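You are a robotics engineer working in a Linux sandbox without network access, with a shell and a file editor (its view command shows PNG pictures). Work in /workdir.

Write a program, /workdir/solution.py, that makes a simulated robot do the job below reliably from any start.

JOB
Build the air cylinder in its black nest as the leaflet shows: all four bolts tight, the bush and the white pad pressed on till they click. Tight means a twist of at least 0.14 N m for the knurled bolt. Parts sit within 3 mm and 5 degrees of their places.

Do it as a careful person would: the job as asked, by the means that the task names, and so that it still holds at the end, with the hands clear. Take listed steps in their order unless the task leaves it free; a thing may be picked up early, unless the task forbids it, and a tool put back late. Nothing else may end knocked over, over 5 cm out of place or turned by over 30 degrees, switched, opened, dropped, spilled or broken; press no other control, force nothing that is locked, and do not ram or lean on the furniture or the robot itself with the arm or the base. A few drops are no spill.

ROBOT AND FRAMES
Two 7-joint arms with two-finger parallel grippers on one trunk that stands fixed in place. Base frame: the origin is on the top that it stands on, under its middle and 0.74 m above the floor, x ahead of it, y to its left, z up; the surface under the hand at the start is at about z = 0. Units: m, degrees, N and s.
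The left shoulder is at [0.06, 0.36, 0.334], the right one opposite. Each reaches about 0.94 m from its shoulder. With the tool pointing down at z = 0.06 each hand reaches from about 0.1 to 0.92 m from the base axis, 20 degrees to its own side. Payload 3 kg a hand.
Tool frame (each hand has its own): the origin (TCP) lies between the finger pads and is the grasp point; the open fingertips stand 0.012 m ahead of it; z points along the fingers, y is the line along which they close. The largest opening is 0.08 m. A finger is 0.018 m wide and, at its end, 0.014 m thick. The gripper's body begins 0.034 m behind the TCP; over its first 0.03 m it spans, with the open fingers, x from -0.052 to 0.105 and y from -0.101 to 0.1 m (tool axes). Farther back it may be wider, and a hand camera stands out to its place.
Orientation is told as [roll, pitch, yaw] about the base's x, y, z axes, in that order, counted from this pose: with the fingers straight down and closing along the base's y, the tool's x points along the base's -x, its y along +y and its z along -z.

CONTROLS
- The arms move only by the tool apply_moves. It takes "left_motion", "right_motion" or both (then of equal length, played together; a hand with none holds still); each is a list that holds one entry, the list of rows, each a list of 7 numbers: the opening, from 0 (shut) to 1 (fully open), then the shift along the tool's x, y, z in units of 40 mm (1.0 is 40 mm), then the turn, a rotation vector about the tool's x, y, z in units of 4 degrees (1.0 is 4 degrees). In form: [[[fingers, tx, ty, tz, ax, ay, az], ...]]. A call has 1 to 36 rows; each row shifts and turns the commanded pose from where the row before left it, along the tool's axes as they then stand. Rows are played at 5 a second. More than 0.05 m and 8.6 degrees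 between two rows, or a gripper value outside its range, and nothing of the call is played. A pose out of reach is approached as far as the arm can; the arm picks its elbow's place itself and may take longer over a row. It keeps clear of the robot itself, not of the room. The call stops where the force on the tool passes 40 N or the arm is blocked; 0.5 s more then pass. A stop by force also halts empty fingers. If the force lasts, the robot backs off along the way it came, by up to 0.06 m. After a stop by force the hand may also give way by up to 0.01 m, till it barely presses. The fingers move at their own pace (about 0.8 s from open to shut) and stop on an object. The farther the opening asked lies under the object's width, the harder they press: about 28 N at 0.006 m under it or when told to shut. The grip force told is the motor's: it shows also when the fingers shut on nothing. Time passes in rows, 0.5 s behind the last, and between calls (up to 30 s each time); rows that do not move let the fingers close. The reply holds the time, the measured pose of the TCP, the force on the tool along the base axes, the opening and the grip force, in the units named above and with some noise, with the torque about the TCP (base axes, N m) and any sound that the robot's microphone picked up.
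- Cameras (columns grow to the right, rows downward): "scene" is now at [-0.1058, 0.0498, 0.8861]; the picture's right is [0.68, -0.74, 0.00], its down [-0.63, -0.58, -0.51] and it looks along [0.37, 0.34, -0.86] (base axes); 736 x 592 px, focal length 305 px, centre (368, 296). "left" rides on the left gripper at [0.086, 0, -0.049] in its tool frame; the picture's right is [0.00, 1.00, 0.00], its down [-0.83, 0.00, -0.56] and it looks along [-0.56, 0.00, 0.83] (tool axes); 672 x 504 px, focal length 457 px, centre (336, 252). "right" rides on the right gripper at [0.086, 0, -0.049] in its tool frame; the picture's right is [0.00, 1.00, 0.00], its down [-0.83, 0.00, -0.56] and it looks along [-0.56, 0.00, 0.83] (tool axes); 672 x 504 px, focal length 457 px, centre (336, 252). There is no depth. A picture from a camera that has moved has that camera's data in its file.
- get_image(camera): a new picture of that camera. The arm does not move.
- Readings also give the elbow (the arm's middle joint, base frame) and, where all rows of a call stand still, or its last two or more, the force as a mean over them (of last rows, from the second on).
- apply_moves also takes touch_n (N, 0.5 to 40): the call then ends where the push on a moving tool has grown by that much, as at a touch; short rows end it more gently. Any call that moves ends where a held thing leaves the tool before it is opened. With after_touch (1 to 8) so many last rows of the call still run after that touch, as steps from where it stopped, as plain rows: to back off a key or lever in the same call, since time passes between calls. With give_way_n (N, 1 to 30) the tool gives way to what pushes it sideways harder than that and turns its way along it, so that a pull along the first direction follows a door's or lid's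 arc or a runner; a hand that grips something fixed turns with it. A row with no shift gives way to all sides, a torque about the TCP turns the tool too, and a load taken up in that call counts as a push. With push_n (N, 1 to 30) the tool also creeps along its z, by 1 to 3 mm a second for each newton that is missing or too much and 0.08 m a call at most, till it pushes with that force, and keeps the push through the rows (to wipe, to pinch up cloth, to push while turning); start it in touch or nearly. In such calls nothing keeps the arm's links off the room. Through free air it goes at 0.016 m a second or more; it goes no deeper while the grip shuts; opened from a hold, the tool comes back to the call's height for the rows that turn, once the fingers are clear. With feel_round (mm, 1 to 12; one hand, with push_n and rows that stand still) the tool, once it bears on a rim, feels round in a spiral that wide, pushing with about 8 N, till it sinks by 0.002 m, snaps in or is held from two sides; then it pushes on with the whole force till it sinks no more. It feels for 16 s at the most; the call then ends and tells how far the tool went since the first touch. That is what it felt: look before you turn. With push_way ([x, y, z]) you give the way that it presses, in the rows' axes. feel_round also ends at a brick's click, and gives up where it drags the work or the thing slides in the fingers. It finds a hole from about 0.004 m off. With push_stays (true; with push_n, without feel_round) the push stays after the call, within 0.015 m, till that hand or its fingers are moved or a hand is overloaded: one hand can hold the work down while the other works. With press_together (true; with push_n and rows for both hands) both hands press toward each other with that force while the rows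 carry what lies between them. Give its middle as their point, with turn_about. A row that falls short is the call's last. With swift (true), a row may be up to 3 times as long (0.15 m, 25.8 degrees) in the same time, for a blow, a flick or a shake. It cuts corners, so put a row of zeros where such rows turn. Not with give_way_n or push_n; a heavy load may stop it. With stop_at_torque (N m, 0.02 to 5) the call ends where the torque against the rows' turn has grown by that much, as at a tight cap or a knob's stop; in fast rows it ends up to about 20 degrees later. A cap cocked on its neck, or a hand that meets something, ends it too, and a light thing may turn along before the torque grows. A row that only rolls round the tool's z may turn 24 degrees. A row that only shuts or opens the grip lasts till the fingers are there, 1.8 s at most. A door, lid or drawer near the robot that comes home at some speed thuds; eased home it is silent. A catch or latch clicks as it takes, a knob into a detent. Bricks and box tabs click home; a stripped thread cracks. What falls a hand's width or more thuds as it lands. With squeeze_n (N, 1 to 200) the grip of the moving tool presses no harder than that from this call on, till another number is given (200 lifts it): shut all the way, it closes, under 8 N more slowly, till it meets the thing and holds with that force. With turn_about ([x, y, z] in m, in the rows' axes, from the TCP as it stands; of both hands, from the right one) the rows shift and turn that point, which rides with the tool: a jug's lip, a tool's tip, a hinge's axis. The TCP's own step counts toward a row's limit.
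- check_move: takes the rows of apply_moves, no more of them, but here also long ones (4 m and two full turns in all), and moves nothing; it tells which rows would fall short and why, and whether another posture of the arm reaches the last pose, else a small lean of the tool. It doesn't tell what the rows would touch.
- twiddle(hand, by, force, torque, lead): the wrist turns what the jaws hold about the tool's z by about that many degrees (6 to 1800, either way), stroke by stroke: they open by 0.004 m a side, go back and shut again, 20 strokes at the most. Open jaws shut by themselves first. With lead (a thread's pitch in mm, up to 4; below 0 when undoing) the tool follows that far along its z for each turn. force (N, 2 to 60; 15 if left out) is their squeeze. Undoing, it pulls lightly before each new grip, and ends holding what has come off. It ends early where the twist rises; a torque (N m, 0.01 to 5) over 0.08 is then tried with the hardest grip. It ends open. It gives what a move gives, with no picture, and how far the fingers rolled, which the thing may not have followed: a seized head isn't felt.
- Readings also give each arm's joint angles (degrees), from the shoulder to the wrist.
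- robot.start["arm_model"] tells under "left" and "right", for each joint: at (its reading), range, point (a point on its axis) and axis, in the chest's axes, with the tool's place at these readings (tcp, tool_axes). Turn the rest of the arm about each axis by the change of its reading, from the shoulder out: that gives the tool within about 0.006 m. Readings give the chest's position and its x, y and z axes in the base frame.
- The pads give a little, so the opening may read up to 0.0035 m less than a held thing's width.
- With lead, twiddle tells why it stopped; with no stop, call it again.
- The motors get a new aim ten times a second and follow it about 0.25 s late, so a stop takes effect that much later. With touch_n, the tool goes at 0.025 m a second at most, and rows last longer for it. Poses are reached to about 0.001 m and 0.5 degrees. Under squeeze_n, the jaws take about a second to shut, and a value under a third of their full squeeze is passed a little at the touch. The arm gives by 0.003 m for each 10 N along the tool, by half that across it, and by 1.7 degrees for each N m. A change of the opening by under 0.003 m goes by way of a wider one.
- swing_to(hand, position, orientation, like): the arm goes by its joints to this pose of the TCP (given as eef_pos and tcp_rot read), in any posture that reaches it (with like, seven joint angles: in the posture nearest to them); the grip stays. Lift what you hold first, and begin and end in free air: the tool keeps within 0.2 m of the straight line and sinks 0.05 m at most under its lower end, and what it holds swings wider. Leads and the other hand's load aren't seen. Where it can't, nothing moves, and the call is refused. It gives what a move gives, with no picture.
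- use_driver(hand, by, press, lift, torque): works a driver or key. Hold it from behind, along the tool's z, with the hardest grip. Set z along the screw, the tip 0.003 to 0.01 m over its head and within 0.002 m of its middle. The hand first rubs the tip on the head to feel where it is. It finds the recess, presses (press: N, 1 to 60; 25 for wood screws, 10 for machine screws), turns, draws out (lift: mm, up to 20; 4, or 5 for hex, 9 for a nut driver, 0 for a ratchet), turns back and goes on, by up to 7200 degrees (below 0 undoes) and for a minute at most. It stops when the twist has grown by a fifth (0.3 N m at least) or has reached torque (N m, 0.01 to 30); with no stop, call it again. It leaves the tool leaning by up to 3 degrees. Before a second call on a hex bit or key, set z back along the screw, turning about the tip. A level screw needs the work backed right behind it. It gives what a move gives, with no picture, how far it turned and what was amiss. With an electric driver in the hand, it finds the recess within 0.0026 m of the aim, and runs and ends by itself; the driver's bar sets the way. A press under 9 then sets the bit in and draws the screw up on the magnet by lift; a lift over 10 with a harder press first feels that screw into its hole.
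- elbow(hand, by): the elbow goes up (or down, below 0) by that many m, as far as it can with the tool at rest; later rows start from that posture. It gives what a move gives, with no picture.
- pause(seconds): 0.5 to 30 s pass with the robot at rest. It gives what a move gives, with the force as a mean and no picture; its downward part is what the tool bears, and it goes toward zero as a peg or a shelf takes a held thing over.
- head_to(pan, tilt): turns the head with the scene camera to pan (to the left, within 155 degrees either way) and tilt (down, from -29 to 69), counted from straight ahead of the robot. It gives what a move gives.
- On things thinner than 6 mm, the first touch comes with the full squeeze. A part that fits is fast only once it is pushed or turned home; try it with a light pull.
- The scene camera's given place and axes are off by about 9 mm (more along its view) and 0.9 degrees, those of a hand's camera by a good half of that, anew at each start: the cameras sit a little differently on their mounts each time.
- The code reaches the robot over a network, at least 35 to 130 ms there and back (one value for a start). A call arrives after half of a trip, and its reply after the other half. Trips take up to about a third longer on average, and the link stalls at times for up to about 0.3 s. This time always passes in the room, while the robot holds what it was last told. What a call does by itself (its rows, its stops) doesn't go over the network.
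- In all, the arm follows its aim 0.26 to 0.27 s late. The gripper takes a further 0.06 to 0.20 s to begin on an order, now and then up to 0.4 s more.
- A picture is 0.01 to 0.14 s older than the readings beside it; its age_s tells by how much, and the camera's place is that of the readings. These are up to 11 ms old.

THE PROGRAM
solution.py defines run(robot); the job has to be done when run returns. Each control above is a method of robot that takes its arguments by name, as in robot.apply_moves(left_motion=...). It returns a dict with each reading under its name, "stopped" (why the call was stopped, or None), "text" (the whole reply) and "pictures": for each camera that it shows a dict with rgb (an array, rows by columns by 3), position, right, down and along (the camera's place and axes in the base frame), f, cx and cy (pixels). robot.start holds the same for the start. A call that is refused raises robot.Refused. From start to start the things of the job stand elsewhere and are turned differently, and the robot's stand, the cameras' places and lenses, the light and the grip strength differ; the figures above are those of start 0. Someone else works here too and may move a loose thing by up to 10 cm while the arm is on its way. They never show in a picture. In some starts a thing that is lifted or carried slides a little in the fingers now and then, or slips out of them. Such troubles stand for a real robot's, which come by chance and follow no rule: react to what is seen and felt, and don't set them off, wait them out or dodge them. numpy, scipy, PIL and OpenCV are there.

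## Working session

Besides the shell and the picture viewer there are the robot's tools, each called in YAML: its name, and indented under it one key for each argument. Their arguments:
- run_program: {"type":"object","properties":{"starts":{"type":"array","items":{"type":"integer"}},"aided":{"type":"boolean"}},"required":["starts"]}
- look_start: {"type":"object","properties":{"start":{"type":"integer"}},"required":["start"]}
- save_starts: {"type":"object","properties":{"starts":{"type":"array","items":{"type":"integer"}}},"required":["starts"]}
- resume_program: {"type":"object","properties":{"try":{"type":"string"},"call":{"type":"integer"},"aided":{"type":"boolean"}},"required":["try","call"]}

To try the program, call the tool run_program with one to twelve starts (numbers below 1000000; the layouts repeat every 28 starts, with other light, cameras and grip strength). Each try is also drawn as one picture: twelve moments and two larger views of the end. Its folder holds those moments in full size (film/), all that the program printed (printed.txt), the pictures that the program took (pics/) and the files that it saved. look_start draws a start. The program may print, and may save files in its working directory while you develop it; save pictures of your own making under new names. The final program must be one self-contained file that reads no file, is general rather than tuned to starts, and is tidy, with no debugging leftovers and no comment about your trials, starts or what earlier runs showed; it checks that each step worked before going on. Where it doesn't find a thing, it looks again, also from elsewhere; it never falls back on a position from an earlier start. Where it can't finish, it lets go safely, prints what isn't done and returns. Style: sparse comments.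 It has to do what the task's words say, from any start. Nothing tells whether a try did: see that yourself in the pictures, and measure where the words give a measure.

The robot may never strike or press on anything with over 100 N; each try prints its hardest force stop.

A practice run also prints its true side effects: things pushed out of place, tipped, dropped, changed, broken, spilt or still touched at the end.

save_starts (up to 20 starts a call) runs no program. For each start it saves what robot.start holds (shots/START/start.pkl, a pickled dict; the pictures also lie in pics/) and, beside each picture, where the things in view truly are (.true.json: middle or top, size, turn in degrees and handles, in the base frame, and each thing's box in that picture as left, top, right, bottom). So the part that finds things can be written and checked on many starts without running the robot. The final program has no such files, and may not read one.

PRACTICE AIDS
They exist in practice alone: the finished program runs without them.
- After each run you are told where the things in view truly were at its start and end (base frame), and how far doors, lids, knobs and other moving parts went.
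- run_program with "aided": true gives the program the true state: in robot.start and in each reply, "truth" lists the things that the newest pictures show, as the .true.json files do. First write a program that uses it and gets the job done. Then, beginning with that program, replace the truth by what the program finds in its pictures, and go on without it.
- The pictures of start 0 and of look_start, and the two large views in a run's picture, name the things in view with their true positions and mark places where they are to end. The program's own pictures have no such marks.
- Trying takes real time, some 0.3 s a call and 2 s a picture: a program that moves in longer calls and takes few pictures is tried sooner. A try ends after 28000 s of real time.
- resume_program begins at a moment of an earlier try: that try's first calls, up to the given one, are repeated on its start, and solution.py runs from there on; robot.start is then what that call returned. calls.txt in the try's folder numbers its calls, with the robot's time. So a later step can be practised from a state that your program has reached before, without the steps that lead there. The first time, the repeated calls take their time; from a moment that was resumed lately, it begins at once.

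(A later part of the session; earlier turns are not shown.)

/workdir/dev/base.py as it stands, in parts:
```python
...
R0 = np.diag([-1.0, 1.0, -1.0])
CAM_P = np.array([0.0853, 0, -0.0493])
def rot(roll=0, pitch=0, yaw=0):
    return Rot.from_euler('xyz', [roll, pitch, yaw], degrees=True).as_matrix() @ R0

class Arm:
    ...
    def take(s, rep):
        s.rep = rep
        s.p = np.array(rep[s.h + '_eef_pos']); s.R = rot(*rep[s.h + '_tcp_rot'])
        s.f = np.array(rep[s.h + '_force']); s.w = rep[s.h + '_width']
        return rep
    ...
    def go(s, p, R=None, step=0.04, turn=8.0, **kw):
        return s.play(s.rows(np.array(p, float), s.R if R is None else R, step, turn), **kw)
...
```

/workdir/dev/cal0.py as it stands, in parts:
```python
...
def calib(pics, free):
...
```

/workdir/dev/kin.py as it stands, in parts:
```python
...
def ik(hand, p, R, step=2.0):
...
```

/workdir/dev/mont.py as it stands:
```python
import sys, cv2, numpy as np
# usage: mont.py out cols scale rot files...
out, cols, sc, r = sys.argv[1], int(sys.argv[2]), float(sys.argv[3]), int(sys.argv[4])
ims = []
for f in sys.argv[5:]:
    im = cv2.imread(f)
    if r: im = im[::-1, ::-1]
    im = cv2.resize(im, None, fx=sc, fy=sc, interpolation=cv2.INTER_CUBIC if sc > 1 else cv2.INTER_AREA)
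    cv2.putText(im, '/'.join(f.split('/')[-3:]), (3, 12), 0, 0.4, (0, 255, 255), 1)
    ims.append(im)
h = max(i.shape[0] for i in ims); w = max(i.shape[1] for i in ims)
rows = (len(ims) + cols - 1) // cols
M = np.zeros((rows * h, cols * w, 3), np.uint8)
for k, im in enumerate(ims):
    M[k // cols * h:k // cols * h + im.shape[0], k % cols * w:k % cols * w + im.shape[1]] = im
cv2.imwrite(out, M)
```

View /tmp/a.png

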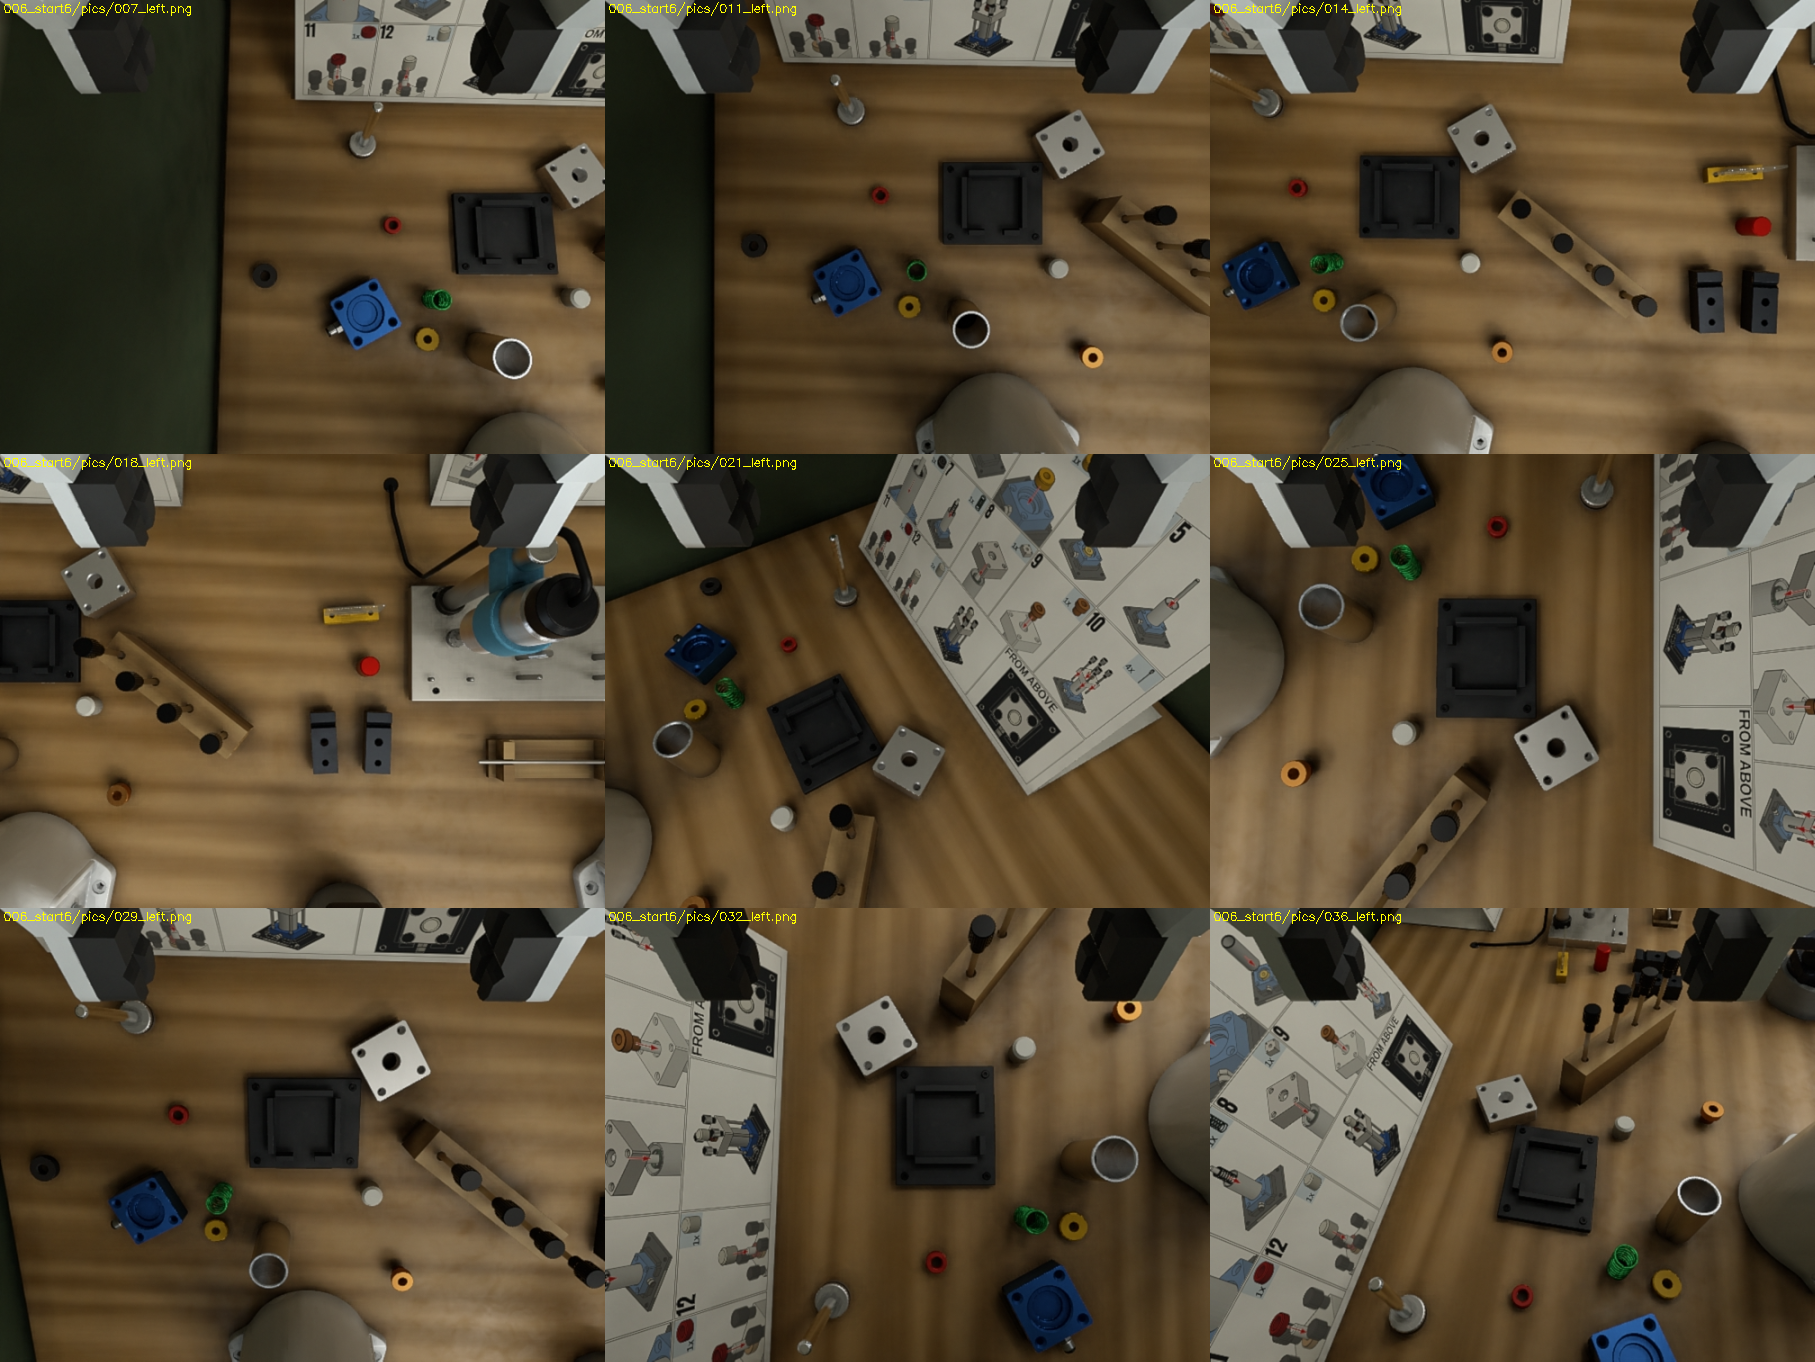

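```bash
cd /workdir; head -8 runs/006_start6/calls.txt; ls runs/006_start6/film; sed -n '30,40p' runs/005_start28/calls.txt;  sed -n '34,36p' runs/005_start0/calls.txt; sed -n '86,92p' runs/005_start28/calls.txt; python3 dev/mont.py /tmp/a.png 2 1 0 $(ls runs/006_start6/film/* | sed -n '3,4p') runs/005_start28/film/04* runs/005_start0/film/04*
```

```text
1 1.6 s apply_moves
2 5.8 s apply_moves
3 7.2 s apply_moves
4 9.0 s apply_moves
5 10.0 s pause
6 10.1 s get_image
7 11.5 s apply_moves
8 12.6 s pause
00_0s.png
01_6s.png
02_6s.png
03_12s.png
04_18s.png
05_18s.png
06_25s.png
07_25s.png
08_31s.png
09_37s.png
10_37s.png
11_38s.png
30 33.7 s get_image
31 36.5 s apply_moves
32 37.5 s pause
33 38.6 s pause
34 38.6 s get_image
35 39.8 s apply_moves
36 40.8 s pause
37 41.9 s pause
38 41.9 s get_image
39 42.8 s apply_moves
40 43.9 s pause
34 37.8 s get_image
35 39.8 s apply_moves
36 40.8 s pause
86 96.6 s pause
87 97.6 s pause
88 97.7 s get_image
89 98.4 s apply_moves
90 99.5 s pause
91 100.5 s pause
92 100.6 s get_image
```

View /tmp/a.png

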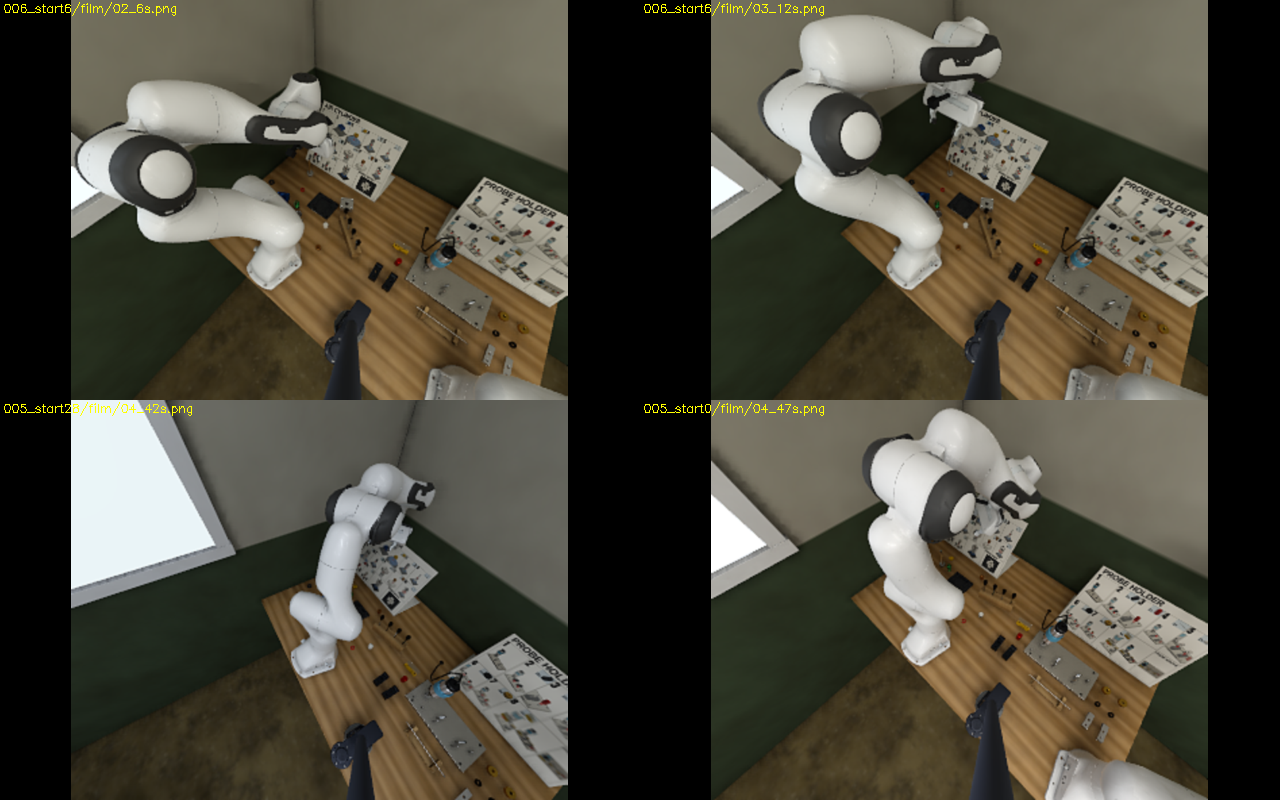

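```bash
cd /workdir; cat > dev/e4.py <<'EOF'
def run(robot):
    log = open('log.txt', 'w')
    L = Arm(robot, 'left')
    std = set(robot.start.keys()) | {'truth', 'pictures'}
    def chk(tag, a=L):
        print(tag, a.rep['clock'], a.p, a.rep[a.h + '_tcp_rot'], a.f, a.rep['stopped'], a.rep[a.h + '_joint angles'], {k: v for k, v in a.rep.items() if k not in std and 'allow' not in k}, file=log, flush=True)
    p0 = L.p.copy()
    for step, turn in ((0.04, 8), (0.04, 8), (0.049, 8.5), (0.02, 4)):
        R = rot(0, 34, 0)
        L.go(np.array((0.26, 0.66, 0.48)) - R @ CAM_P, R, step, turn); chk(f'out {step}')
        L.go(p0, rot(), step, turn); chk(f'back {step}')
    def swing(p, R, want):
        Q = ik('left', np.array(p), R, 1)
        q = Q[want(Q).argmin()]
        print('want', q.round(0), file=log)
        try:
            L.take(robot.swing_to(hand='left', position=list(p), orientation=[float(v) for v in Rot.from_matrix(R @ R0).as_euler('xyz', degrees=True)], like=[float(v) for v in q])); chk('swing')
        except robot.Refused as e:
            print('refused', e, file=log)
    # elbow out to the left, over the nest
    swing([0.33, 0.37, 0.30], rot(0, 0, 0), lambda Q: abs(Q[:, 1] + 80) + abs(Q[:, 4] + 70))
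    for z in (0.25, 0.2, 0.15, 0.1, 0.15, 0.25):
        L.go([0.33, 0.37, z], rot(), 0.02); chk(f'z{z}')
    for y in (45, 90, 0, -45, -90, 0):
        L.go([0.33, 0.37, 0.25], rot(0, 0, y), 0.02); chk(f'yaw{y}')
    L.go([0.33, 0.37, 0.33], rot()); chk('up')
    L.take(robot.elbow(hand='left', by=0.1)); chk('elbow')
    L.take(robot.elbow(hand='left', by=0.3)); chk('elbow')
    swing([0.3, 0.6, 0.30], rot(0, -40, -135), lambda Q: abs(Q[:, 2]) + abs(Q[:, 4] - 150))
    swing([0.3, 0.6, 0.30], rot(0, 30, -135), lambda Q: abs(Q[:, 2]) + abs(Q[:, 4] - 150))
    swing([0.13, 0.55, 0.15], rot(0, 0, -110), lambda Q: abs(Q[:, 4] - 158) + abs(Q[:, 1] - 10))
    for z in (0.12, 0.09, 0.06, 0.03, 0.03, 0.12):
        L.go([0.13, 0.55, z], rot(0, 0, -110), 0.02); chk(f'z{z}')
    robot.get_image(camera='scene')
    for y in (-70, -30, -110):
        L.go([0.13, 0.55, .12], rot(0, 0, y), 0.02); chk(f'yaw{y}')
    log.close()
EOF
cat dev/base.py dev/kin.py dev/e4.py > solution.py
```

```text
(no output)
```

resume_program:
  try: "006_start6"
  call: 3

```text
start 6: the program ran to its end; ended at 70 s after 37 calls; force stops 4, the hardest at 77 N; side effects: none; picture: runs/007_start6/film.png
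truly, at the start (base frame, m): rear head middle [0.235, 0.539, 0.012], turned -152.0 degrees; cylinder barrel middle [0.199, 0.399, 0.035], turned -150.0 degrees; piston middle [0.436, 0.529, 0.056], turned -96.0 degrees; magnet ring middle [0.28, 0.644, 0.005], turned 125.0 degrees; return spring middle [0.254, 0.453, 0.02], turned 73.0 degrees; front head middle [0.395, 0.281, 0.011], turned 120.0 degrees; wiper ring middle [0.339, 0.495, 0.005], turned -155.0 degrees; guide bush middle [0.156, 0.255, 0.011], turned 120.0 degrees; clamp pad middle [0.255, 0.293, 0.011], turned -124.0 degrees; knurled bolt middle [0.311, 0.237, 0.067], turned 52.0 degrees; knurled bolt middle [0.283, 0.201, 0.067], turned 52.0 degrees; knurled bolt middle [0.255, 0.165, 0.067], turned 52.0 degrees; knurled bolt middle [0.228, 0.129, 0.067], turned 52.0 degrees; leaflet middle [0.588, 0.397, 0.133], turned -91.0 degrees; spark guard middle [0.36, -0.007, 0.029], turned -86.0 degrees; bolt block middle [0.269, 0.183, 0.028], turned -128.0 degrees
truly, at the end (base frame, m): rear head middle [0.235, 0.539, 0.012], turned -152.0 degrees; piston middle [0.436, 0.529, 0.056], turned -96.0 degrees; return spring middle [0.254, 0.453, 0.02], turned 73.0 degrees; front head middle [0.395, 0.281, 0.011], turned 120.0 degrees; wiper ring middle [0.339, 0.495, 0.005], turned -155.0 degrees; guide bush middle [0.156, 0.255, 0.011], turned 120.0 degrees; clamp pad middle [0.255, 0.293, 0.011], turned -124.0 degrees; knurled bolt middle [0.311, 0.237, 0.067], turned 52.0 degrees; knurled bolt middle [0.283, 0.201, 0.067], turned 52.0 degrees; knurled bolt middle [0.255, 0.165, 0.067], turned 52.0 degrees; knurled bolt middle [0.228, 0.129, 0.067], turned 52.0 degrees; bolt block middle [0.269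, 0.183, 0.028], turned -128.0 degrees; leaflet middle [0.584, -0.31, 0.133], turned -90.0 degrees; thumb nut middle [0.355, -0.398, 0.01], turned 90.0 degrees; thumb nut middle [0.355, -0.46, 0.01], turned 90.0 degrees
```

```bash
cd /workdir; cat runs/007*/log.txt
```

```text
out 0.04 9.0 [0.3186 0.5997 0.3971] [-0.1, 25.2, -0.2] [-0.4 -3.   1. ] stopped in row 6 (left hand): the force on the tool passed its limit at 40 N (the readings are from after the stop); the commanded pose is now the measured one [7.0, -29.4, -34.5, 130.5, -25.0, 98.9, -19.1] {'stops so far': '1, the hardest at 40 N', 'stopped in row 6 (left hand)': 'the force on the tool passed its limit at 40 N (the readings are from after the stop); the commanded pose is now the measured one'}
back 0.04 10.4 [0.3592 0.455  0.4269] [-0.3, 0.3, 0.0] [-0.4  0.1  0. ] None [10.3, -48.5, -20.3, 143.8, -14.9, 83.4, -1.6] {'stops so far': '1, the hardest at 40 N'}
out 0.04 12.1 [0.318  0.5995 0.4024] [-0.5, 23.3, -0.6] [-1.4 -6.3  3.1] stopped in row 6 (left hand): the force on the tool passed its limit at 40 N (the readings are from after the stop); the commanded pose is now the measured one [7.0, -31.0, -34.6, 130.6, -24.8, 98.5, -19.4] {'stops so far': '2, the hardest at 40 N', 'stopped in row 6 (left hand)': 'the force on the tool passed its limit at 40 N (the readings are from after the stop); the commanded pose is now the measured one'}
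back 0.04 13.5 [0.3576 0.4616 0.4233] [0.0, 0.2, 0.2] [-0.6 -0.3 -0.4] None [9.9, -48.9, -20.9, 144.4, -15.7, 83.0, -1.9] {'stops so far': '2, the hardest at 40 N'}
out 0.049 15.1 [0.3209 0.5989 0.4024] [-1.0, 24.1, -0.3] [-0.8 -2.6  1. ] stopped in row 5 (left hand): the force on the tool passed its limit at 40 N (the readings are from after the stop); the commanded pose is now the measured one [6.1, -29.3, -33.9, 129.8, -23.7, 98.8, -19.9] {'stops so far': '3, the hardest at 40 N', 'stopped in row 5 (left hand)': 'the force on the tool passed its limit at 40 N (the readings are from after the stop); the commanded pose is now the measured one'}
back 0.049 16.2 [0.3597 0.4584 0.423 ] [0.1, 0.2, 0.2] [ 0.  -0.5 -0.2] None [9.0, -48.3, -19.8, 144.4, -14.9, 82.5, -2.3] {'stops so far': '3, the hardest at 40 N'}
out 0.02 18.7 [0.3145 0.6004 0.3967] [2.7, 25.5, 0.2] [-0.5 -1.6  0.1] stopped in row 10 (left hand): the force on the tool passed its limit at 77 N (the readings are from after the stop); the commanded pose is now the measured one [5.4, -30.3, -32.4, 132.0, -26.9, 98.2, -18.7] {'stops so far': '4, the hardest at 77 N', 'stopped in row 10 (left hand)': 'the force on the tool passed its limit at 77 N (the readings are from after the stop); the commanded pose is now the measured one'}
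back 0.02 20.9 [0.36   0.4603 0.4282] [-1.9, 0.0, 0.8] [-0.1  0.7 -0.1] None [9.0, -48.1, -20.7, 143.3, -13.4, 83.2, -2.7] {'stops so far': '4, the hardest at 77 N'}
want [ 56. -80. -49. 163. -48.  92.  43.]
swing 23.0 [0.3337 0.4199 0.3476] [0.6, 0.6, 2.9] [ 1.1 -0.1 -0.4] stopped (left hand): the arm was blocked (forearm on something outside); the commanded pose is now the measured one [38.6, -67.8, -39.0, 156.6, -36.0, 87.3, 27.1] {'the left forearm leant on something, up to 134 N': '', 'hardest press of base, trunk or arm so far': '133 N', 'stops so far': '5, the hardest at 77 N', 'stopped (left hand)': 'the arm was blocked (forearm on something outside); the commanded pose is now the measured one'}
z0.25 25.0 [0.332  0.4035 0.3161] [0.2, 0.5, 2.2] [-0.1  0.3  0.1] stopped in row 4 (left hand): the arm was blocked (forearm on something outside); the commanded pose is now the measured one [35.7, -65.6, -39.0, 161.7, -35.4, 80.7, 26.2] {'the left forearm leant on something, up to 41 N': '', 'hardest press of base, trunk or arm so far': '133 N', 'stops so far': '6, the hardest at 77 N', 'stopped in row 4 (left hand)': 'the arm was blocked (forearm on something outside); the commanded pose is now the measured one'}
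z0.2 27.1 [0.3292 0.3688 0.1985] [-0.2, 0.2, 0.2] [ 0.8 -0.4  0.1] None [36.9, -53.8, -51.0, 173.7, -47.4, 57.9, 31.2] {'hardest press of base, trunk or arm so far': '133 N', 'stops so far': '6, the hardest at 77 N'}
z0.15 28.1 [0.3297 0.3707 0.1734] [0.0, -0.3, -0.3] [-0.5 -0.9 -0.1] None [43.7, -56.4, -63.1, 173.8, -59.8, 59.1, 37.1] {'left hand out of reach, approached as far as the arm can': "row 2 (row 2: the arm would meet the robot's body; short by 0.006 m and 0.0 degrees)", 'hardest press of base, trunk or arm so far': '133 N', 'stops so far': '6, the hardest at 77 N'}
z0.1 28.8 [0.3296 0.3709 0.1734] [0.0, -0.3, -0.3] [ 0.8  0.8 -0.8] None [43.7, -56.3, -63.0, 173.8, -59.8, 59.1, 37.1] {'left hand out of reach, approached as far as the arm can': "row 1 (row 1: the arm would meet the robot's body; short by 0.017 m and 0.0 degrees)", 'hardest press of base, trunk or arm so far': '133 N', 'stops so far': '6, the hardest at 77 N'}
z0.15 29.6 [0.3296 0.3709 0.1734] [0.0, -0.3, -0.3] [0.3 0.1 0.3] None [43.7, -56.3, -63.0, 173.8, -59.8, 59.1, 37.1] {'left hand out of reach, approached as far as the arm can': "row 1 (row 1: the arm would meet the robot's body; short by 0.013 m and 0.0 degrees)", 'hardest press of base, trunk or arm so far': '133 N', 'stops so far': '6, the hardest at 77 N'}
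z0.25 31.0 [0.3295 0.3691 0.2505] [0.1, 0.2, 0.2] [ 0.1  0.  -0.7] None [43.6, -66.6, -49.2, 169.0, -46.3, 74.3, 35.1] {'hardest press of base, trunk or arm so far': '133 N', 'stops so far': '6, the hardest at 77 N'}
yaw45 32.9 [0.3297 0.3711 0.2502] [-0.1, 0.1, 45.1] [-0.1 -0.5 -0.3] None [35.6, -60.4, -42.6, 170.1, -39.4, 67.8, 73.5] {'hardest press of base, trunk or arm so far': '133 N', 'stops so far': '6, the hardest at 77 N'}
yaw90 34.7 [0.3302 0.37   0.2496] [0.1, -0.2, 89.9] [-0.2 -0.2  0.1] None [27.7, -55.0, -34.0, 171.0, -31.3, 62.7, 112.1] {'hardest press of base, trunk or arm so far': '133 N', 'stops so far': '6, the hardest at 77 N'}
yaw0 37.7 [0.3309 0.3708 0.2494] [-0.3, -0.2, -0.5] [-0.5  0.1  0.1] None [43.3, -66.9, -50.0, 169.1, -46.9, 73.8, 34.2] {'hardest press of base, trunk or arm so far': '133 N', 'stops so far': '6, the hardest at 77 N'}
yaw-45 39.9 [0.3304 0.3716 0.2494] [0.0, 0.0, -5.4] [ 0.7  0.3 -0.8] stopped in row 3 (left hand): the arm was blocked (forearm on something outside); the commanded pose is now the measured one [39.8, -63.4, -46.7, 169.6, -43.5, 70.9, 26.4] {'the left forearm leant on something, up to 71 N': '', 'hardest press of base, trunk or arm so far': '133 N', 'stops so far': '7, the hardest at 77 N', 'stopped in row 3 (left hand)': 'the arm was blocked (forearm on something outside); the commanded pose is now the measured one'}
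yaw-90 42.6 [0.3312 0.3709 0.2502] [-0.2, 0.0, -34.8] [0.1 0.3 0.5] stopped in row 6 (left hand): the arm was blocked (forearm on something outside); the commanded pose is now the measured one [40.4, -63.6, -47.0, 169.3, -43.6, 71.2, -2.8] {'the left forearm leant on something, up to 55 N': '', 'hardest press of base, trunk or arm so far': '133 N', 'stops so far': '8, the hardest at 77 N', 'stopped in row 6 (left hand)': 'the arm was blocked (forearm on something outside); the commanded pose is now the measured one'}
yaw0 44.2 [0.3293 0.3691 0.2488] [0.0, 0.1, 0.2] [-0.2 -0.1  0. ] None [34.2, -59.1, -41.0, 170.5, -37.8, 66.5, 27.7] {'hardest press of base, trunk or arm so far': '133 N', 'stops so far': '8, the hardest at 77 N'}
up 45.5 [0.3307 0.3683 0.329 ] [0.0, -0.1, 0.0] [-0.7 -0.5  0.1] None [36.9, -63.7, -33.1, 161.6, -29.8, 79.4, 26.8] {'hardest press of base, trunk or arm so far': '133 N', 'stops so far': '8, the hardest at 77 N'}
elbow 47.0 [0.3306 0.3681 0.3288] [0.0, 0.0, 0.0] [ 0.3 -0.2  1. ] None [11.2, -54.9, -11.7, 163.3, -10.0, 71.4, 7.6] {'left hand out of reach, approached as far as the arm can': 'row 1', 'hardest press of base, trunk or arm so far': '133 N', 'stops so far': '8, the hardest at 77 N'}
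elbow 47.9 [0.3306 0.3682 0.3289] [0.0, 0.0, 0.0] [ 0.3  0.  -0.6] None [11.2, -54.9, -11.7, 163.3, -10.1, 71.3, 7.7] {'left hand out of reach, approached as far as the arm can': 'row 1', 'hardest press of base, trunk or arm so far': '133 N', 'stops so far': '8, the hardest at 77 N'}
want [ -45.   -8.   -0.  131.   -0.   97. -180.]
swing 52.2 [0.3129 0.5713 0.3098] [-16.1, -31.5, -113.9] [ 0.5 -0.5 -0.2] stopped (left hand): the arm was blocked (hand on something outside); the commanded pose is now the measured one [-35.8, -13.7, -3.2, 135.2, -1.6, 93.4, -156.7] {'the left wrist leant on something, up to 18 N': '', 'hardest press of base, trunk or arm so far': '133 N', 'stops so far': '9, the hardest at 77 N', 'stopped (left hand)': 'the arm was blocked (hand on something outside); the commanded pose is now the measured one'}
want [-13. -28. -19. 149. 150. -31.  35.]
swing 57.5 [0.2999 0.5998 0.2995] [0.1, 29.9, -134.9] [-1.  -0.4 -0.3] None [-12.5, -27.9, -19.5, 149.0, 149.5, -31.3, 35.5] {'hardest press of base, trunk or arm so far': '133 N', 'stops so far': '9, the hardest at 77 N'}
want [164.  13. 134. 161. 161. -29.  25.]
refused it found no way there; nothing moved
z0.12 61.2 [0.1835 0.5495 0.1731] [1.6, 8.7, -118.2] [-0.4  0.5  0.2] stopped in row 11 (left hand): the arm was blocked (forearm on something outside); the commanded pose is now the measured one [-14.6, -20.1, -32.5, 162.6, 154.9, -27.7, 37.1] {'the left forearm leant on something, up to 124 N': '', 'hardest press of base, trunk or arm so far': '133 N', 'stops so far': '10, the hardest at 77 N', 'stopped in row 11 (left hand)': 'the arm was blocked (forearm on something outside); the commanded pose is now the measured one'}
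z0.09 63.4 [0.1565 0.5332 0.1272] [1.0, 3.9, -114.5] [-0.4  0.7  0.1] stopped in row 4 (left hand): the arm was blocked (forearm on something outside); the commanded pose is now the measured one [-6.8, -12.3, -44.7, 165.4, 155.5, -21.1, 37.0] {'the left forearm leant on something, up to 80 N': '', 'hardest press of base, trunk or arm so far': '133 N', 'stops so far': '11, the hardest at 77 N', 'stopped in row 4 (left hand)': 'the arm was blocked (forearm on something outside); the commanded pose is now the measured one'}
z0.06 64.5 [0.1493 0.5373 0.1063] [0.5, 2.6, -113.6] [0.6 0.2 0.2] stopped in row 3 (left hand): the arm was blocked; the commanded pose is now the measured one [5.9, -5.3, -63.1, 163.4, 163.9, -17.0, 24.6] {'left hand out of reach, approached as far as the arm can': "row 2 (row 2: the arm would meet the robot's body; short by 0.015 m and 1.0 degrees)", 'the left forearm leant on something, up to 36 N': '', 'hardest press of base, trunk or arm so far': '133 N', 'stops so far': '12, the hardest at 77 N', 'stopped in row 3 (left hand)': 'the arm was blocked; the commanded pose is now the measured one'}
z0.03 65.5 [0.149  0.5371 0.1058] [0.6, 2.6, -113.4] [ 0.2 -1.2  0.2] stopped in row 2 (left hand): the arm was blocked; the commanded pose is now the measured one [6.5, -5.2, -64.0, 163.3, 164.4, -16.8, 24.0] {'left hand out of reach, approached as far as the arm can': "row 1 (row 1: the arm would meet the robot's body; short by 0.019 m and 1.0 degrees)", 'the left forearm leant on something, up to 15 N': '', 'hardest press of base, trunk or arm so far': '133 N', 'stops so far': '13, the hardest at 77 N', 'stopped in row 2 (left hand)': 'the arm was blocked; the commanded pose is now the measured one'}
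z0.03 66.3 [0.1492 0.5372 0.1059] [0.6, 2.6, -113.5] [0.4 0.5 0.3] None [6.6, -5.2, -63.9, 163.3, 164.3, -16.9, 24.0] {'left hand out of reach, approached as far as the arm can': "row 1 (row 1: the arm would meet the robot's body; short by 0.02 m and 1.0 degrees)", 'the left forearm leant on something, up to 5 N': '', 'hardest press of base, trunk or arm so far': '133 N', 'stops so far': '13, the hardest at 77 N'}
z0.12 67.2 [0.1465 0.5348 0.1078] [0.1, 1.7, -113.4] [ 1.6 -1.4 -0.1] stopped in row 2 (left hand): the arm was blocked (forearm on something outside); the commanded pose is now the measured one [6.1, -5.3, -63.4, 163.4, 164.1, -17.9, 24.4] {'the left forearm leant on something, up to 44 N': '', 'hardest press of base, trunk or arm so far': '133 N', 'stops so far': '14, the hardest at 77 N', 'stopped in row 2 (left hand)': 'the arm was blocked (forearm on something outside); the commanded pose is now the measured one'}
yaw-70 68.3 [0.1454 0.5346 0.1074] [0.1, 1.6, -110.9] [ 0.2 -0.5  0.5] stopped in row 2 (left hand): the arm was blocked (forearm on something outside); the commanded pose is now the measured one [5.7, -5.0, -63.2, 163.4, 164.5, -17.9, 26.4] {'the left forearm leant on something, up to 48 N': '', 'hardest press of base, trunk or arm so far': '133 N', 'stops so far': '15, the hardest at 77 N', 'stopped in row 2 (left hand)': 'the arm was blocked (forearm on something outside); the commanded pose is now the measured one'}
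yaw-30 69.5 [0.1436 0.5342 0.1095] [0.2, 1.4, -98.1] [-0.4 -0.5  0.6] stopped in row 4 (left hand): the arm was blocked (forearm on something outside); the commanded pose is now the measured one [1.1, -5.3, -58.8, 163.5, 164.4, -18.5, 38.9] {'the left forearm leant on something, up to 40 N': '', 'hardest press of base, trunk or arm so far': '133 N', 'stops so far': '16, the hardest at 77 N', 'stopped in row 4 (left hand)': 'the arm was blocked (forearm on something outside); the commanded pose is now the measured one'}
yaw-110 70.4 [0.143  0.5335 0.1099] [0.1, 1.2, -99.6] [-1.  -0.1  0.5] stopped in row 2 (left hand): the arm was blocked (forearm on something outside); the commanded pose is now the measured one [1.6, -5.4, -59.4, 163.5, 164.3, -18.8, 37.6] {'the left forearm leant on something, up to 36 N': '', 'hardest press of base, trunk or arm so far': '133 N', 'stops so far': '17, the hardest at 77 N', 'stopped in row 2 (left hand)': 'the arm was blocked (forearm on something outside); the commanded pose is now the measured one'}
```

```bash
cd /workdir
cat > dev/meas.py <<'EOF'
import sys; sys.path.insert(0, '/workdir/dev')
from cal0 import *
from scipy.ndimage import map_coordinates, gaussian_filter
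class V:
    def __init__(s, p, x):
        R = Rot.from_matrix(np.array([p['right'], p['down'], p['along']]).T).as_matrix()
        s.c = p['position'] + R @ x[:3] / 1000; s.R = R @ Rot.from_rotvec(x[3:6] / 57.3).as_matrix(); s.f = 457.4 + x[6]; s.im = p['rgb']
    def px(s, P):
        q = (P - s.c) @ s.R
        return q[..., :2] / q[..., 2:] * s.f + [335.5, 251.5]
    def ortho(s, c, z, half, res, yaw=0):
        g = np.arange(-half, half + 1e-9, res); Y, X = np.meshgrid(-g, -g)
        a = np.radians(yaw)
        uv = s.px(np.stack([c[0] + X * np.cos(a) - Y * np.sin(a), c[1] + X * np.sin(a) + Y * np.cos(a), z + 0 * X], -1)).astype(np.float32)
        return cv2.remap(s.im, uv[..., 0], uv[..., 1], cv2.INTER_CUBIC)
    def side(s, c, half, z0, z1, res):
        d = np.array([c[0], c[1]]) - s.c[:2]; d /= np.linalg.norm(d); t = np.array([d[1], -d[0]])
        U, Z = np.meshgrid(np.arange(-half, half + 1e-9, res), np.arange(z1, z0, -res))
        uv = s.px(np.stack([c[0] + U * t[0], c[1] + U * t[1], Z], -1)).astype(np.float32)
        return cv2.remap(s.im, uv[..., 0], uv[..., 1], cv2.INTER_CUBIC)
def grid(im, res, step=0.005, gam=0.6):
    im = (255 * (im / 255) ** gam).astype(np.uint8); n = im.shape[0]; h = (n - 1) // 2
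    k = int(round(step / res))
    for i in range(h % k, n, k):
        for j in range(h % k, n, k): im[i, j] = (255, 0, 255); im[min(i + 1, n - 1), j] = (255, 0, 255)
    return im
if __name__ == '__main__':
    pics = [pickle.load(open(f, 'rb'))['pictures']['left'] for f in sorted(glob.glob('runs/005_start0/a*.pkl'))]
    x = calib(pics, list(range(7)))
    vs = [V(p, x) for p in pics]; pickle.dump((pics, x), open('/tmp/v0.pkl', 'wb'))
    r = 0.0001
    a = [grid(vs[18].ortho((0.175, 0.623), 0.024, 0.033, r, -130), r), grid(vs[18].ortho((0.186, 0.517), 0.022, 0.033, r, 96), r), grid(vs[14].ortho((0.33, 0.47), 0.006, 0.066, 2 * r), 2 * r, 0.01, .45)]
    b = [grid(vs[19].ortho((0.175, 0.623), 0.024, 0.033, r, -130), r), grid(vs[19].ortho((0.186, 0.517), 0.022, 0.033, r, 96), r), grid(vs[15].ortho((0.33, 0.47), 0.006, 0.066, 2 * r), 2 * r, 0.01, .45)]
    cv2.imwrite('/tmp/a.png', np.vstack([np.hstack(a), np.hstack(b)])[..., ::-1])
    print([vs[i].c for i in (14, 15, 18, 19)])
EOF
python3 dev/meas.py
```

```text
4968 med 0.251 [ 2.3313 -5.6685 -1.3484  0.4676 -0.2639 -0.1102  0.1916]
[array([0.3208, 0.4721, 0.224 ]), array([0.2074, 0.4717, 0.1803]), array([0.1761, 0.5622, 0.215 ]), array([0.0618, 0.6046, 0.1731])]
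```

View /tmp/a.png

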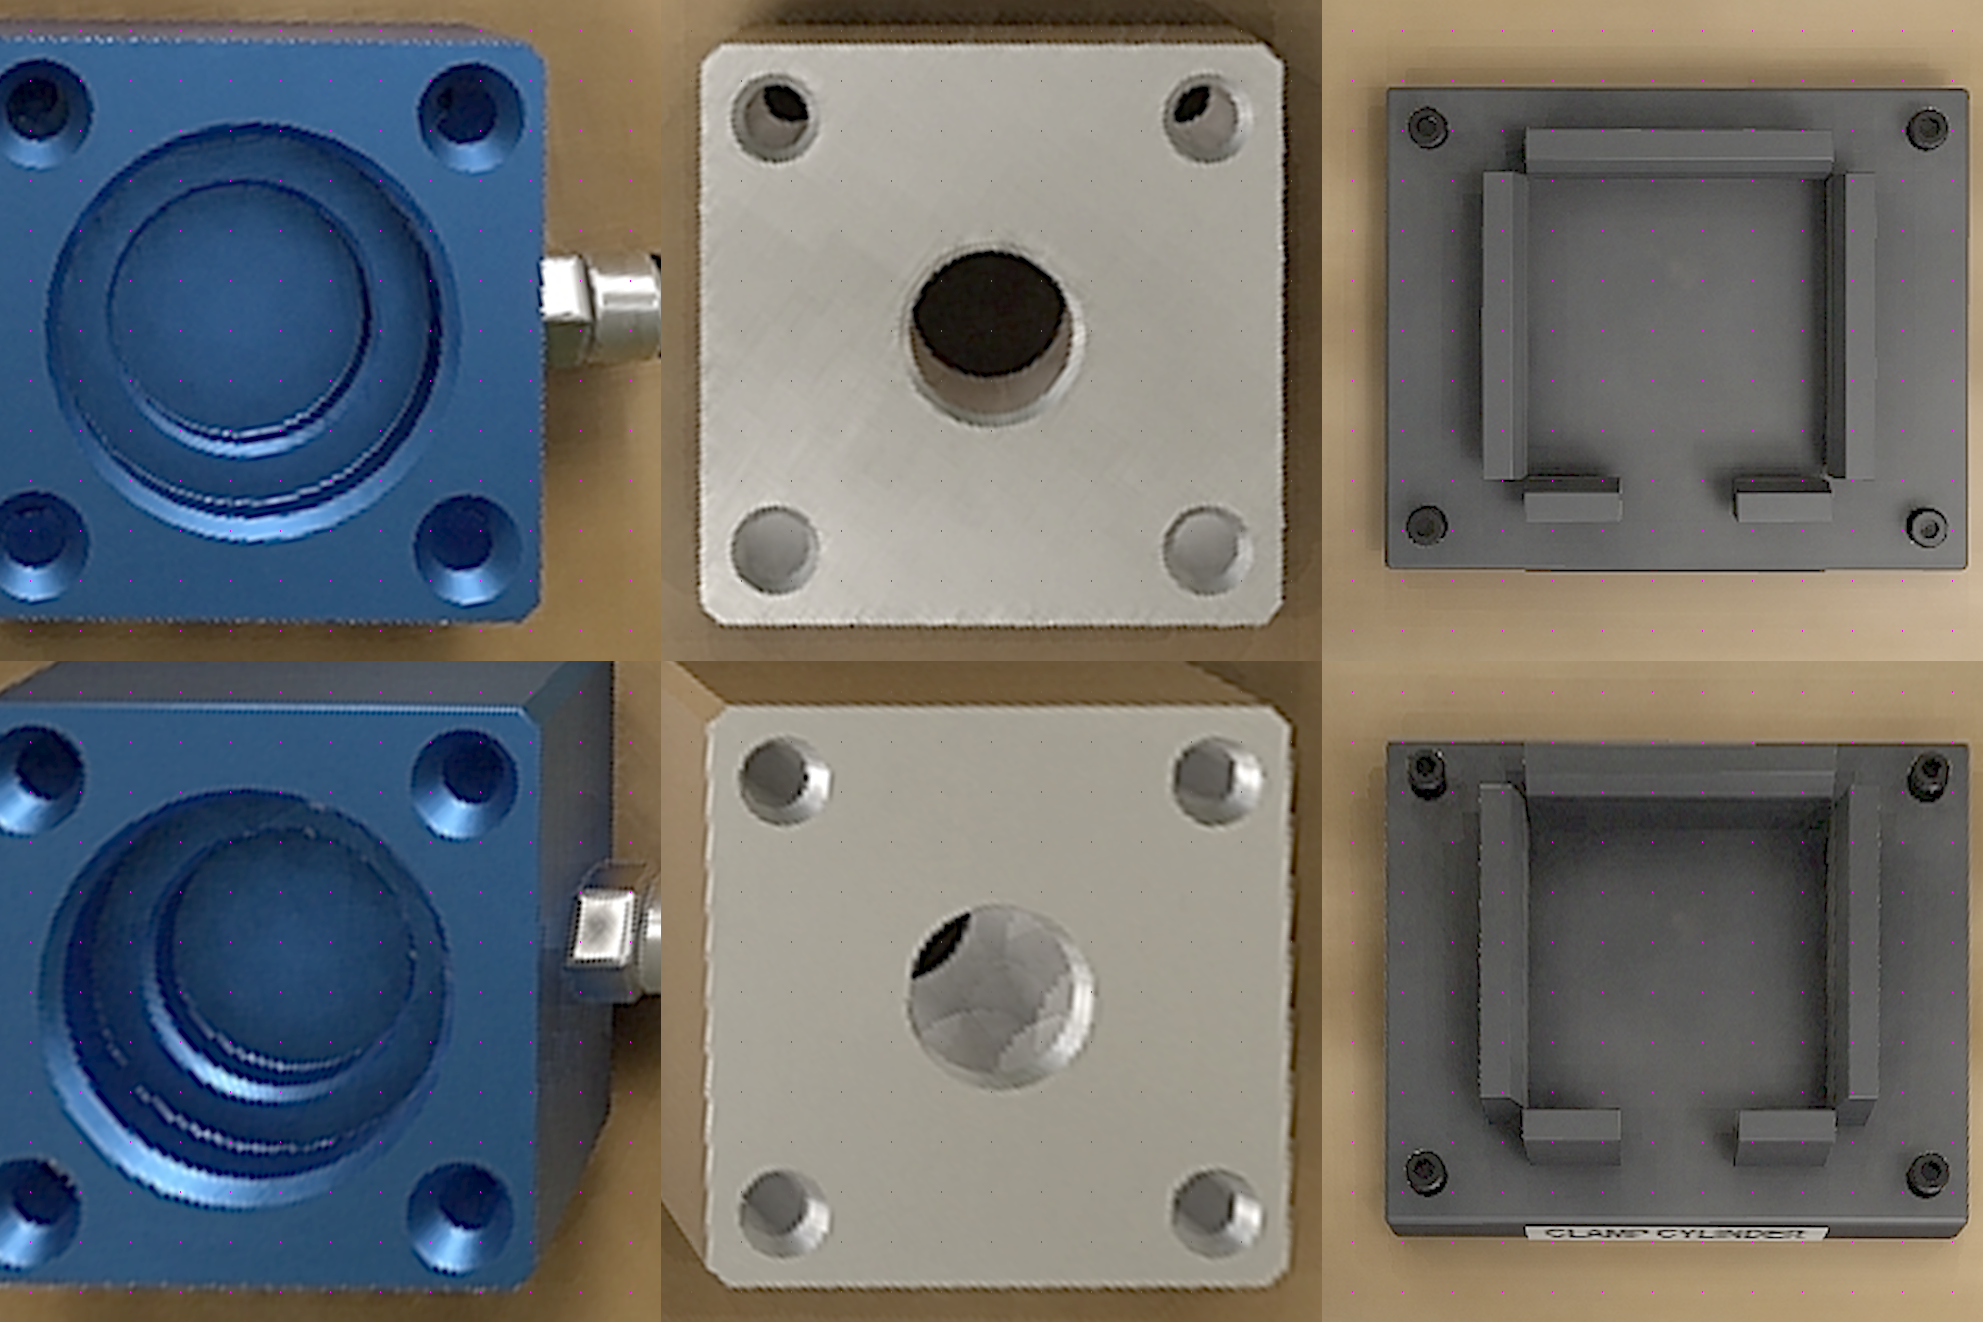

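```bash
cd /workdir; cat > /tmp/m2.py <<'EOF'
import sys; sys.path.insert(0, '/workdir/dev')
from meas import *
from scipy.ndimage import maximum_filter
from scipy.optimize import minimize
pics, x = pickle.load(open('/tmp/v0.pkl', 'rb')); vs = [V(p, x) for p in pics]
for v in vs: v.g = [gaussian_filter(v.im[..., k].astype(float), .6) for k in range(3)]
A = np.linspace(0, 2 * np.pi, 48, endpoint=False)
def energy(c, r, z):
    r, z = np.broadcast_arrays(r, z); tot = 0
    for v in vs:
        uv0 = v.px(np.array([c[0], c[1], z.mean()]))
        if not (40 < uv0[0] < 630 and 40 < uv0[1] < 420): continue
        P = np.stack([c[0] + r[..., None] * np.cos(A), c[1] + r[..., None] * np.sin(A), z[..., None] + 0 * A], -1)
        uv = v.px(P); t = np.roll(uv, 1, -2) - np.roll(uv, -1, -2); n = t[..., ::-1] * [1, -1]; n /= np.linalg.norm(n, axis=-1, keepdims=True)
        g = sum((map_coordinates(ch, np.moveaxis((uv + .5 * n)[..., ::-1], -1, 0), order=1) - map_coordinates(ch, np.moveaxis((uv - .5 * n)[..., ::-1], -1, 0), order=1)) ** 2 for ch in v.g)
        tot = tot + (g ** .35).mean(-1) / np.linalg.norm(v.c - [c[0], c[1], 0]) ** 2
    return tot
a = np.radians(-130 - 90)
for name, c, r0, z0, rmax, zr in [('rear', (0.175 - .0075 * np.cos(a), 0.623 - .0075 * np.sin(a)), 21, 24, 23, (5, 27)), ('cushion', (.42, .61), 12.7, 10, 15, (-1, 13)), ('barrel', (.265, .58), 18.7, 70, 21, (62, 74)), ('piston', (.357, .616), 15.3, 14, 18, (-1, 22)), ('rodtop', (.357, .616), 3.5, 112, 7, (100, 116)), ('magnet', (.187, .748), 13.7, 9, 16, (-1, 12)), ('front', (.186, .517), 9.2, 22, 11, (10, 25)), ('bush', (.433, .4), 11.7, 21, 14, (-1, 24)), ('wiper', (.192, .305), 9.7, 9, 12, (-1, 12)), ('pad', (.269, .267), 10.5, 20, 13, (-1, 24)), ('bolt', (.358, .328), 8.5, 128, 11, (95, 131)), ('spring', (.358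, .563), 10.4, 39, 12, (34, 43))]:
    s = minimize(lambda d: -energy(np.array(c) + d / 1000, (r0 + np.array([[-.5], [0], [.5]])) / 1000, (z0 + np.array([-1, 0, 1])) / 1000).max(), np.zeros(2), method='Nelder-Mead', options=dict(initial_simplex=[[0, 0], [.5, 0], [0, .5]], xatol=.03, fatol=1))
    c = np.array(c) + s.x / 1000
    r, z = np.meshgrid(np.arange(2, rmax, .2), np.arange(*zr, .4))
    E = energy(c, r / 1000, z / 1000); pk = np.argwhere((E == maximum_filter(E, 5)))
    pk = sorted(pk, key=lambda p: -E[tuple(p)])[:7]
    print(name, s.x.round(2), ' '.join('r%.1f z%.1f (%.0f)' % (r[tuple(p)], z[tuple(p)], E[tuple(p)]) for p in pk))
r = 0.0002
ims = [vs[17].side((.357, .616), .02, -.015, .135, r), vs[15].side((.433, .4), .02, -.015, .135, r), vs[16].side((.358, .563), .02, -.015, .135, r), vs[11].side((.358, .328), .02, -.015, .135, r), vs[12].side((.368, .283), .02, -.015, .135, r)]
pics6 = [pickle.load(open(f, 'rb'))['pictures']['left'] for f in sorted(glob.glob('runs/006_start6/a*.pkl'))]
st = pickle.load(open('shots/2/start.pkl', 'rb'))['pictures']['scene']
v = V(st, np.zeros(7)); v.f = st['f']; v.px = lambda P, v=v: V.px(v, P) + [32, 44]
ims.append(v.side((.38, -.03), .15, -.075, .675, .001)[:750])
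g = pickle.load(open('runs/005_start0/g0.25.pkl', 'rb'))['pictures']['left']['rgb'][354:, 186:486]
g2 = pickle.load(open('runs/005_start0/g0.0.pkl', 'rb'))['pictures']['left']['rgb'][354:, 186:486]
ims.append(cv2.resize(np.vstack([g, g2]), None, fx=2.5, fy=2.5))
cv2.imwrite('/tmp/a.png', (255 * (np.hstack([i[:750] for i in ims]) / 255) ** .65).astype(np.uint8)[..., ::-1])
EOF
python3 /tmp/m2.py
```

```text
rear [ 0.53 -0.28] r20.6 z25.0 (1050) r19.4 z23.0 (991) r13.4 z17.8 (865) r13.8 z19.4 (845) r12.2 z21.4 (767) r15.0 z15.8 (758) r10.6 z23.4 (670)
cushion [ 1.21 -0.57] r4.8 z11.0 (1961) r12.8 z10.2 (1547) r5.0 z1.0 (813)
barrel [0.83 0.45] r18.8 z70.0 (2026) r16.8 z70.8 (1965) r16.4 z69.2 (1904) r17.4 z73.2 (1630) r17.6 z66.4 (1581) r10.4 z62.0 (236) r11.0 z70.0 (215)
piston [1.06 0.09] r15.4 z13.8 (1724) r16.2 z7.4 (907) r13.8 z3.4 (856) r5.0 z15.4 (849) r3.8 z17.4 (564) r6.8 z-0.6 (520) r2.0 z10.2 (516)
rodtop [0.69 0.02] r3.6 z112.8 (1278) r4.4 z110.0 (1014) r2.6 z112.4 (909) r2.0 z108.4 (797) r2.6 z104.0 (699) r2.0 z100.0 (641)
magnet [1.36 0.06] r13.8 z9.8 (37) r5.6 z9.0 (36) r12.6 z-0.6 (29) r15.8 z6.2 (26) r3.4 z5.4 (19) r10.0 z3.0 (18) r7.6 z-0.2 (13)
front [0.3  0.35] r9.0 z22.8 (2223) r5.6 z12.4 (927) r5.6 z11.2 (923) r2.0 z15.2 (664) r3.0 z10.8 (663) r3.0 z16.4 (652) r2.0 z18.4 (475)
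bush [-0.19 -0.12] r5.4 z21.4 (1917) r12.0 z21.4 (1148) r4.2 z15.4 (762) r3.6 z13.4 (740) r2.4 z11.4 (708) r8.2 z9.4 (632) r12.2 z13.8 (628)
wiper [0.14 0.15] r6.0 z10.2 (147) r10.2 z3.0 (113) r9.2 z10.2 (112) r7.6 z7.4 (110) r2.0 z2.6 (92) r10.8 z5.8 (90) r2.0 z-1.0 (76)
pad [-0.41  1.02] r8.8 z23.0 (221) r11.0 z20.2 (218) r2.4 z6.6 (121) r2.0 z12.2 (101) r11.0 z2.2 (95) r4.4 z15.8 (81) r4.6 z9.8 (80)
bolt [0.   1.18] r6.0 z101.4 (276) r9.0 z127.0 (264) r9.0 z114.2 (205) r9.2 z121.0 (140) r9.6 z109.4 (124) r2.2 z117.8 (62) r9.6 z96.6 (61)
spring [0.03 0.58] r9.8 z40.0 (1460) r9.4 z35.6 (1314) r10.6 z36.4 (1313) r11.2 z34.4 (1142) r6.8 z42.8 (822) r3.6 z42.8 (819) r4.4 z42.8 (817)
```

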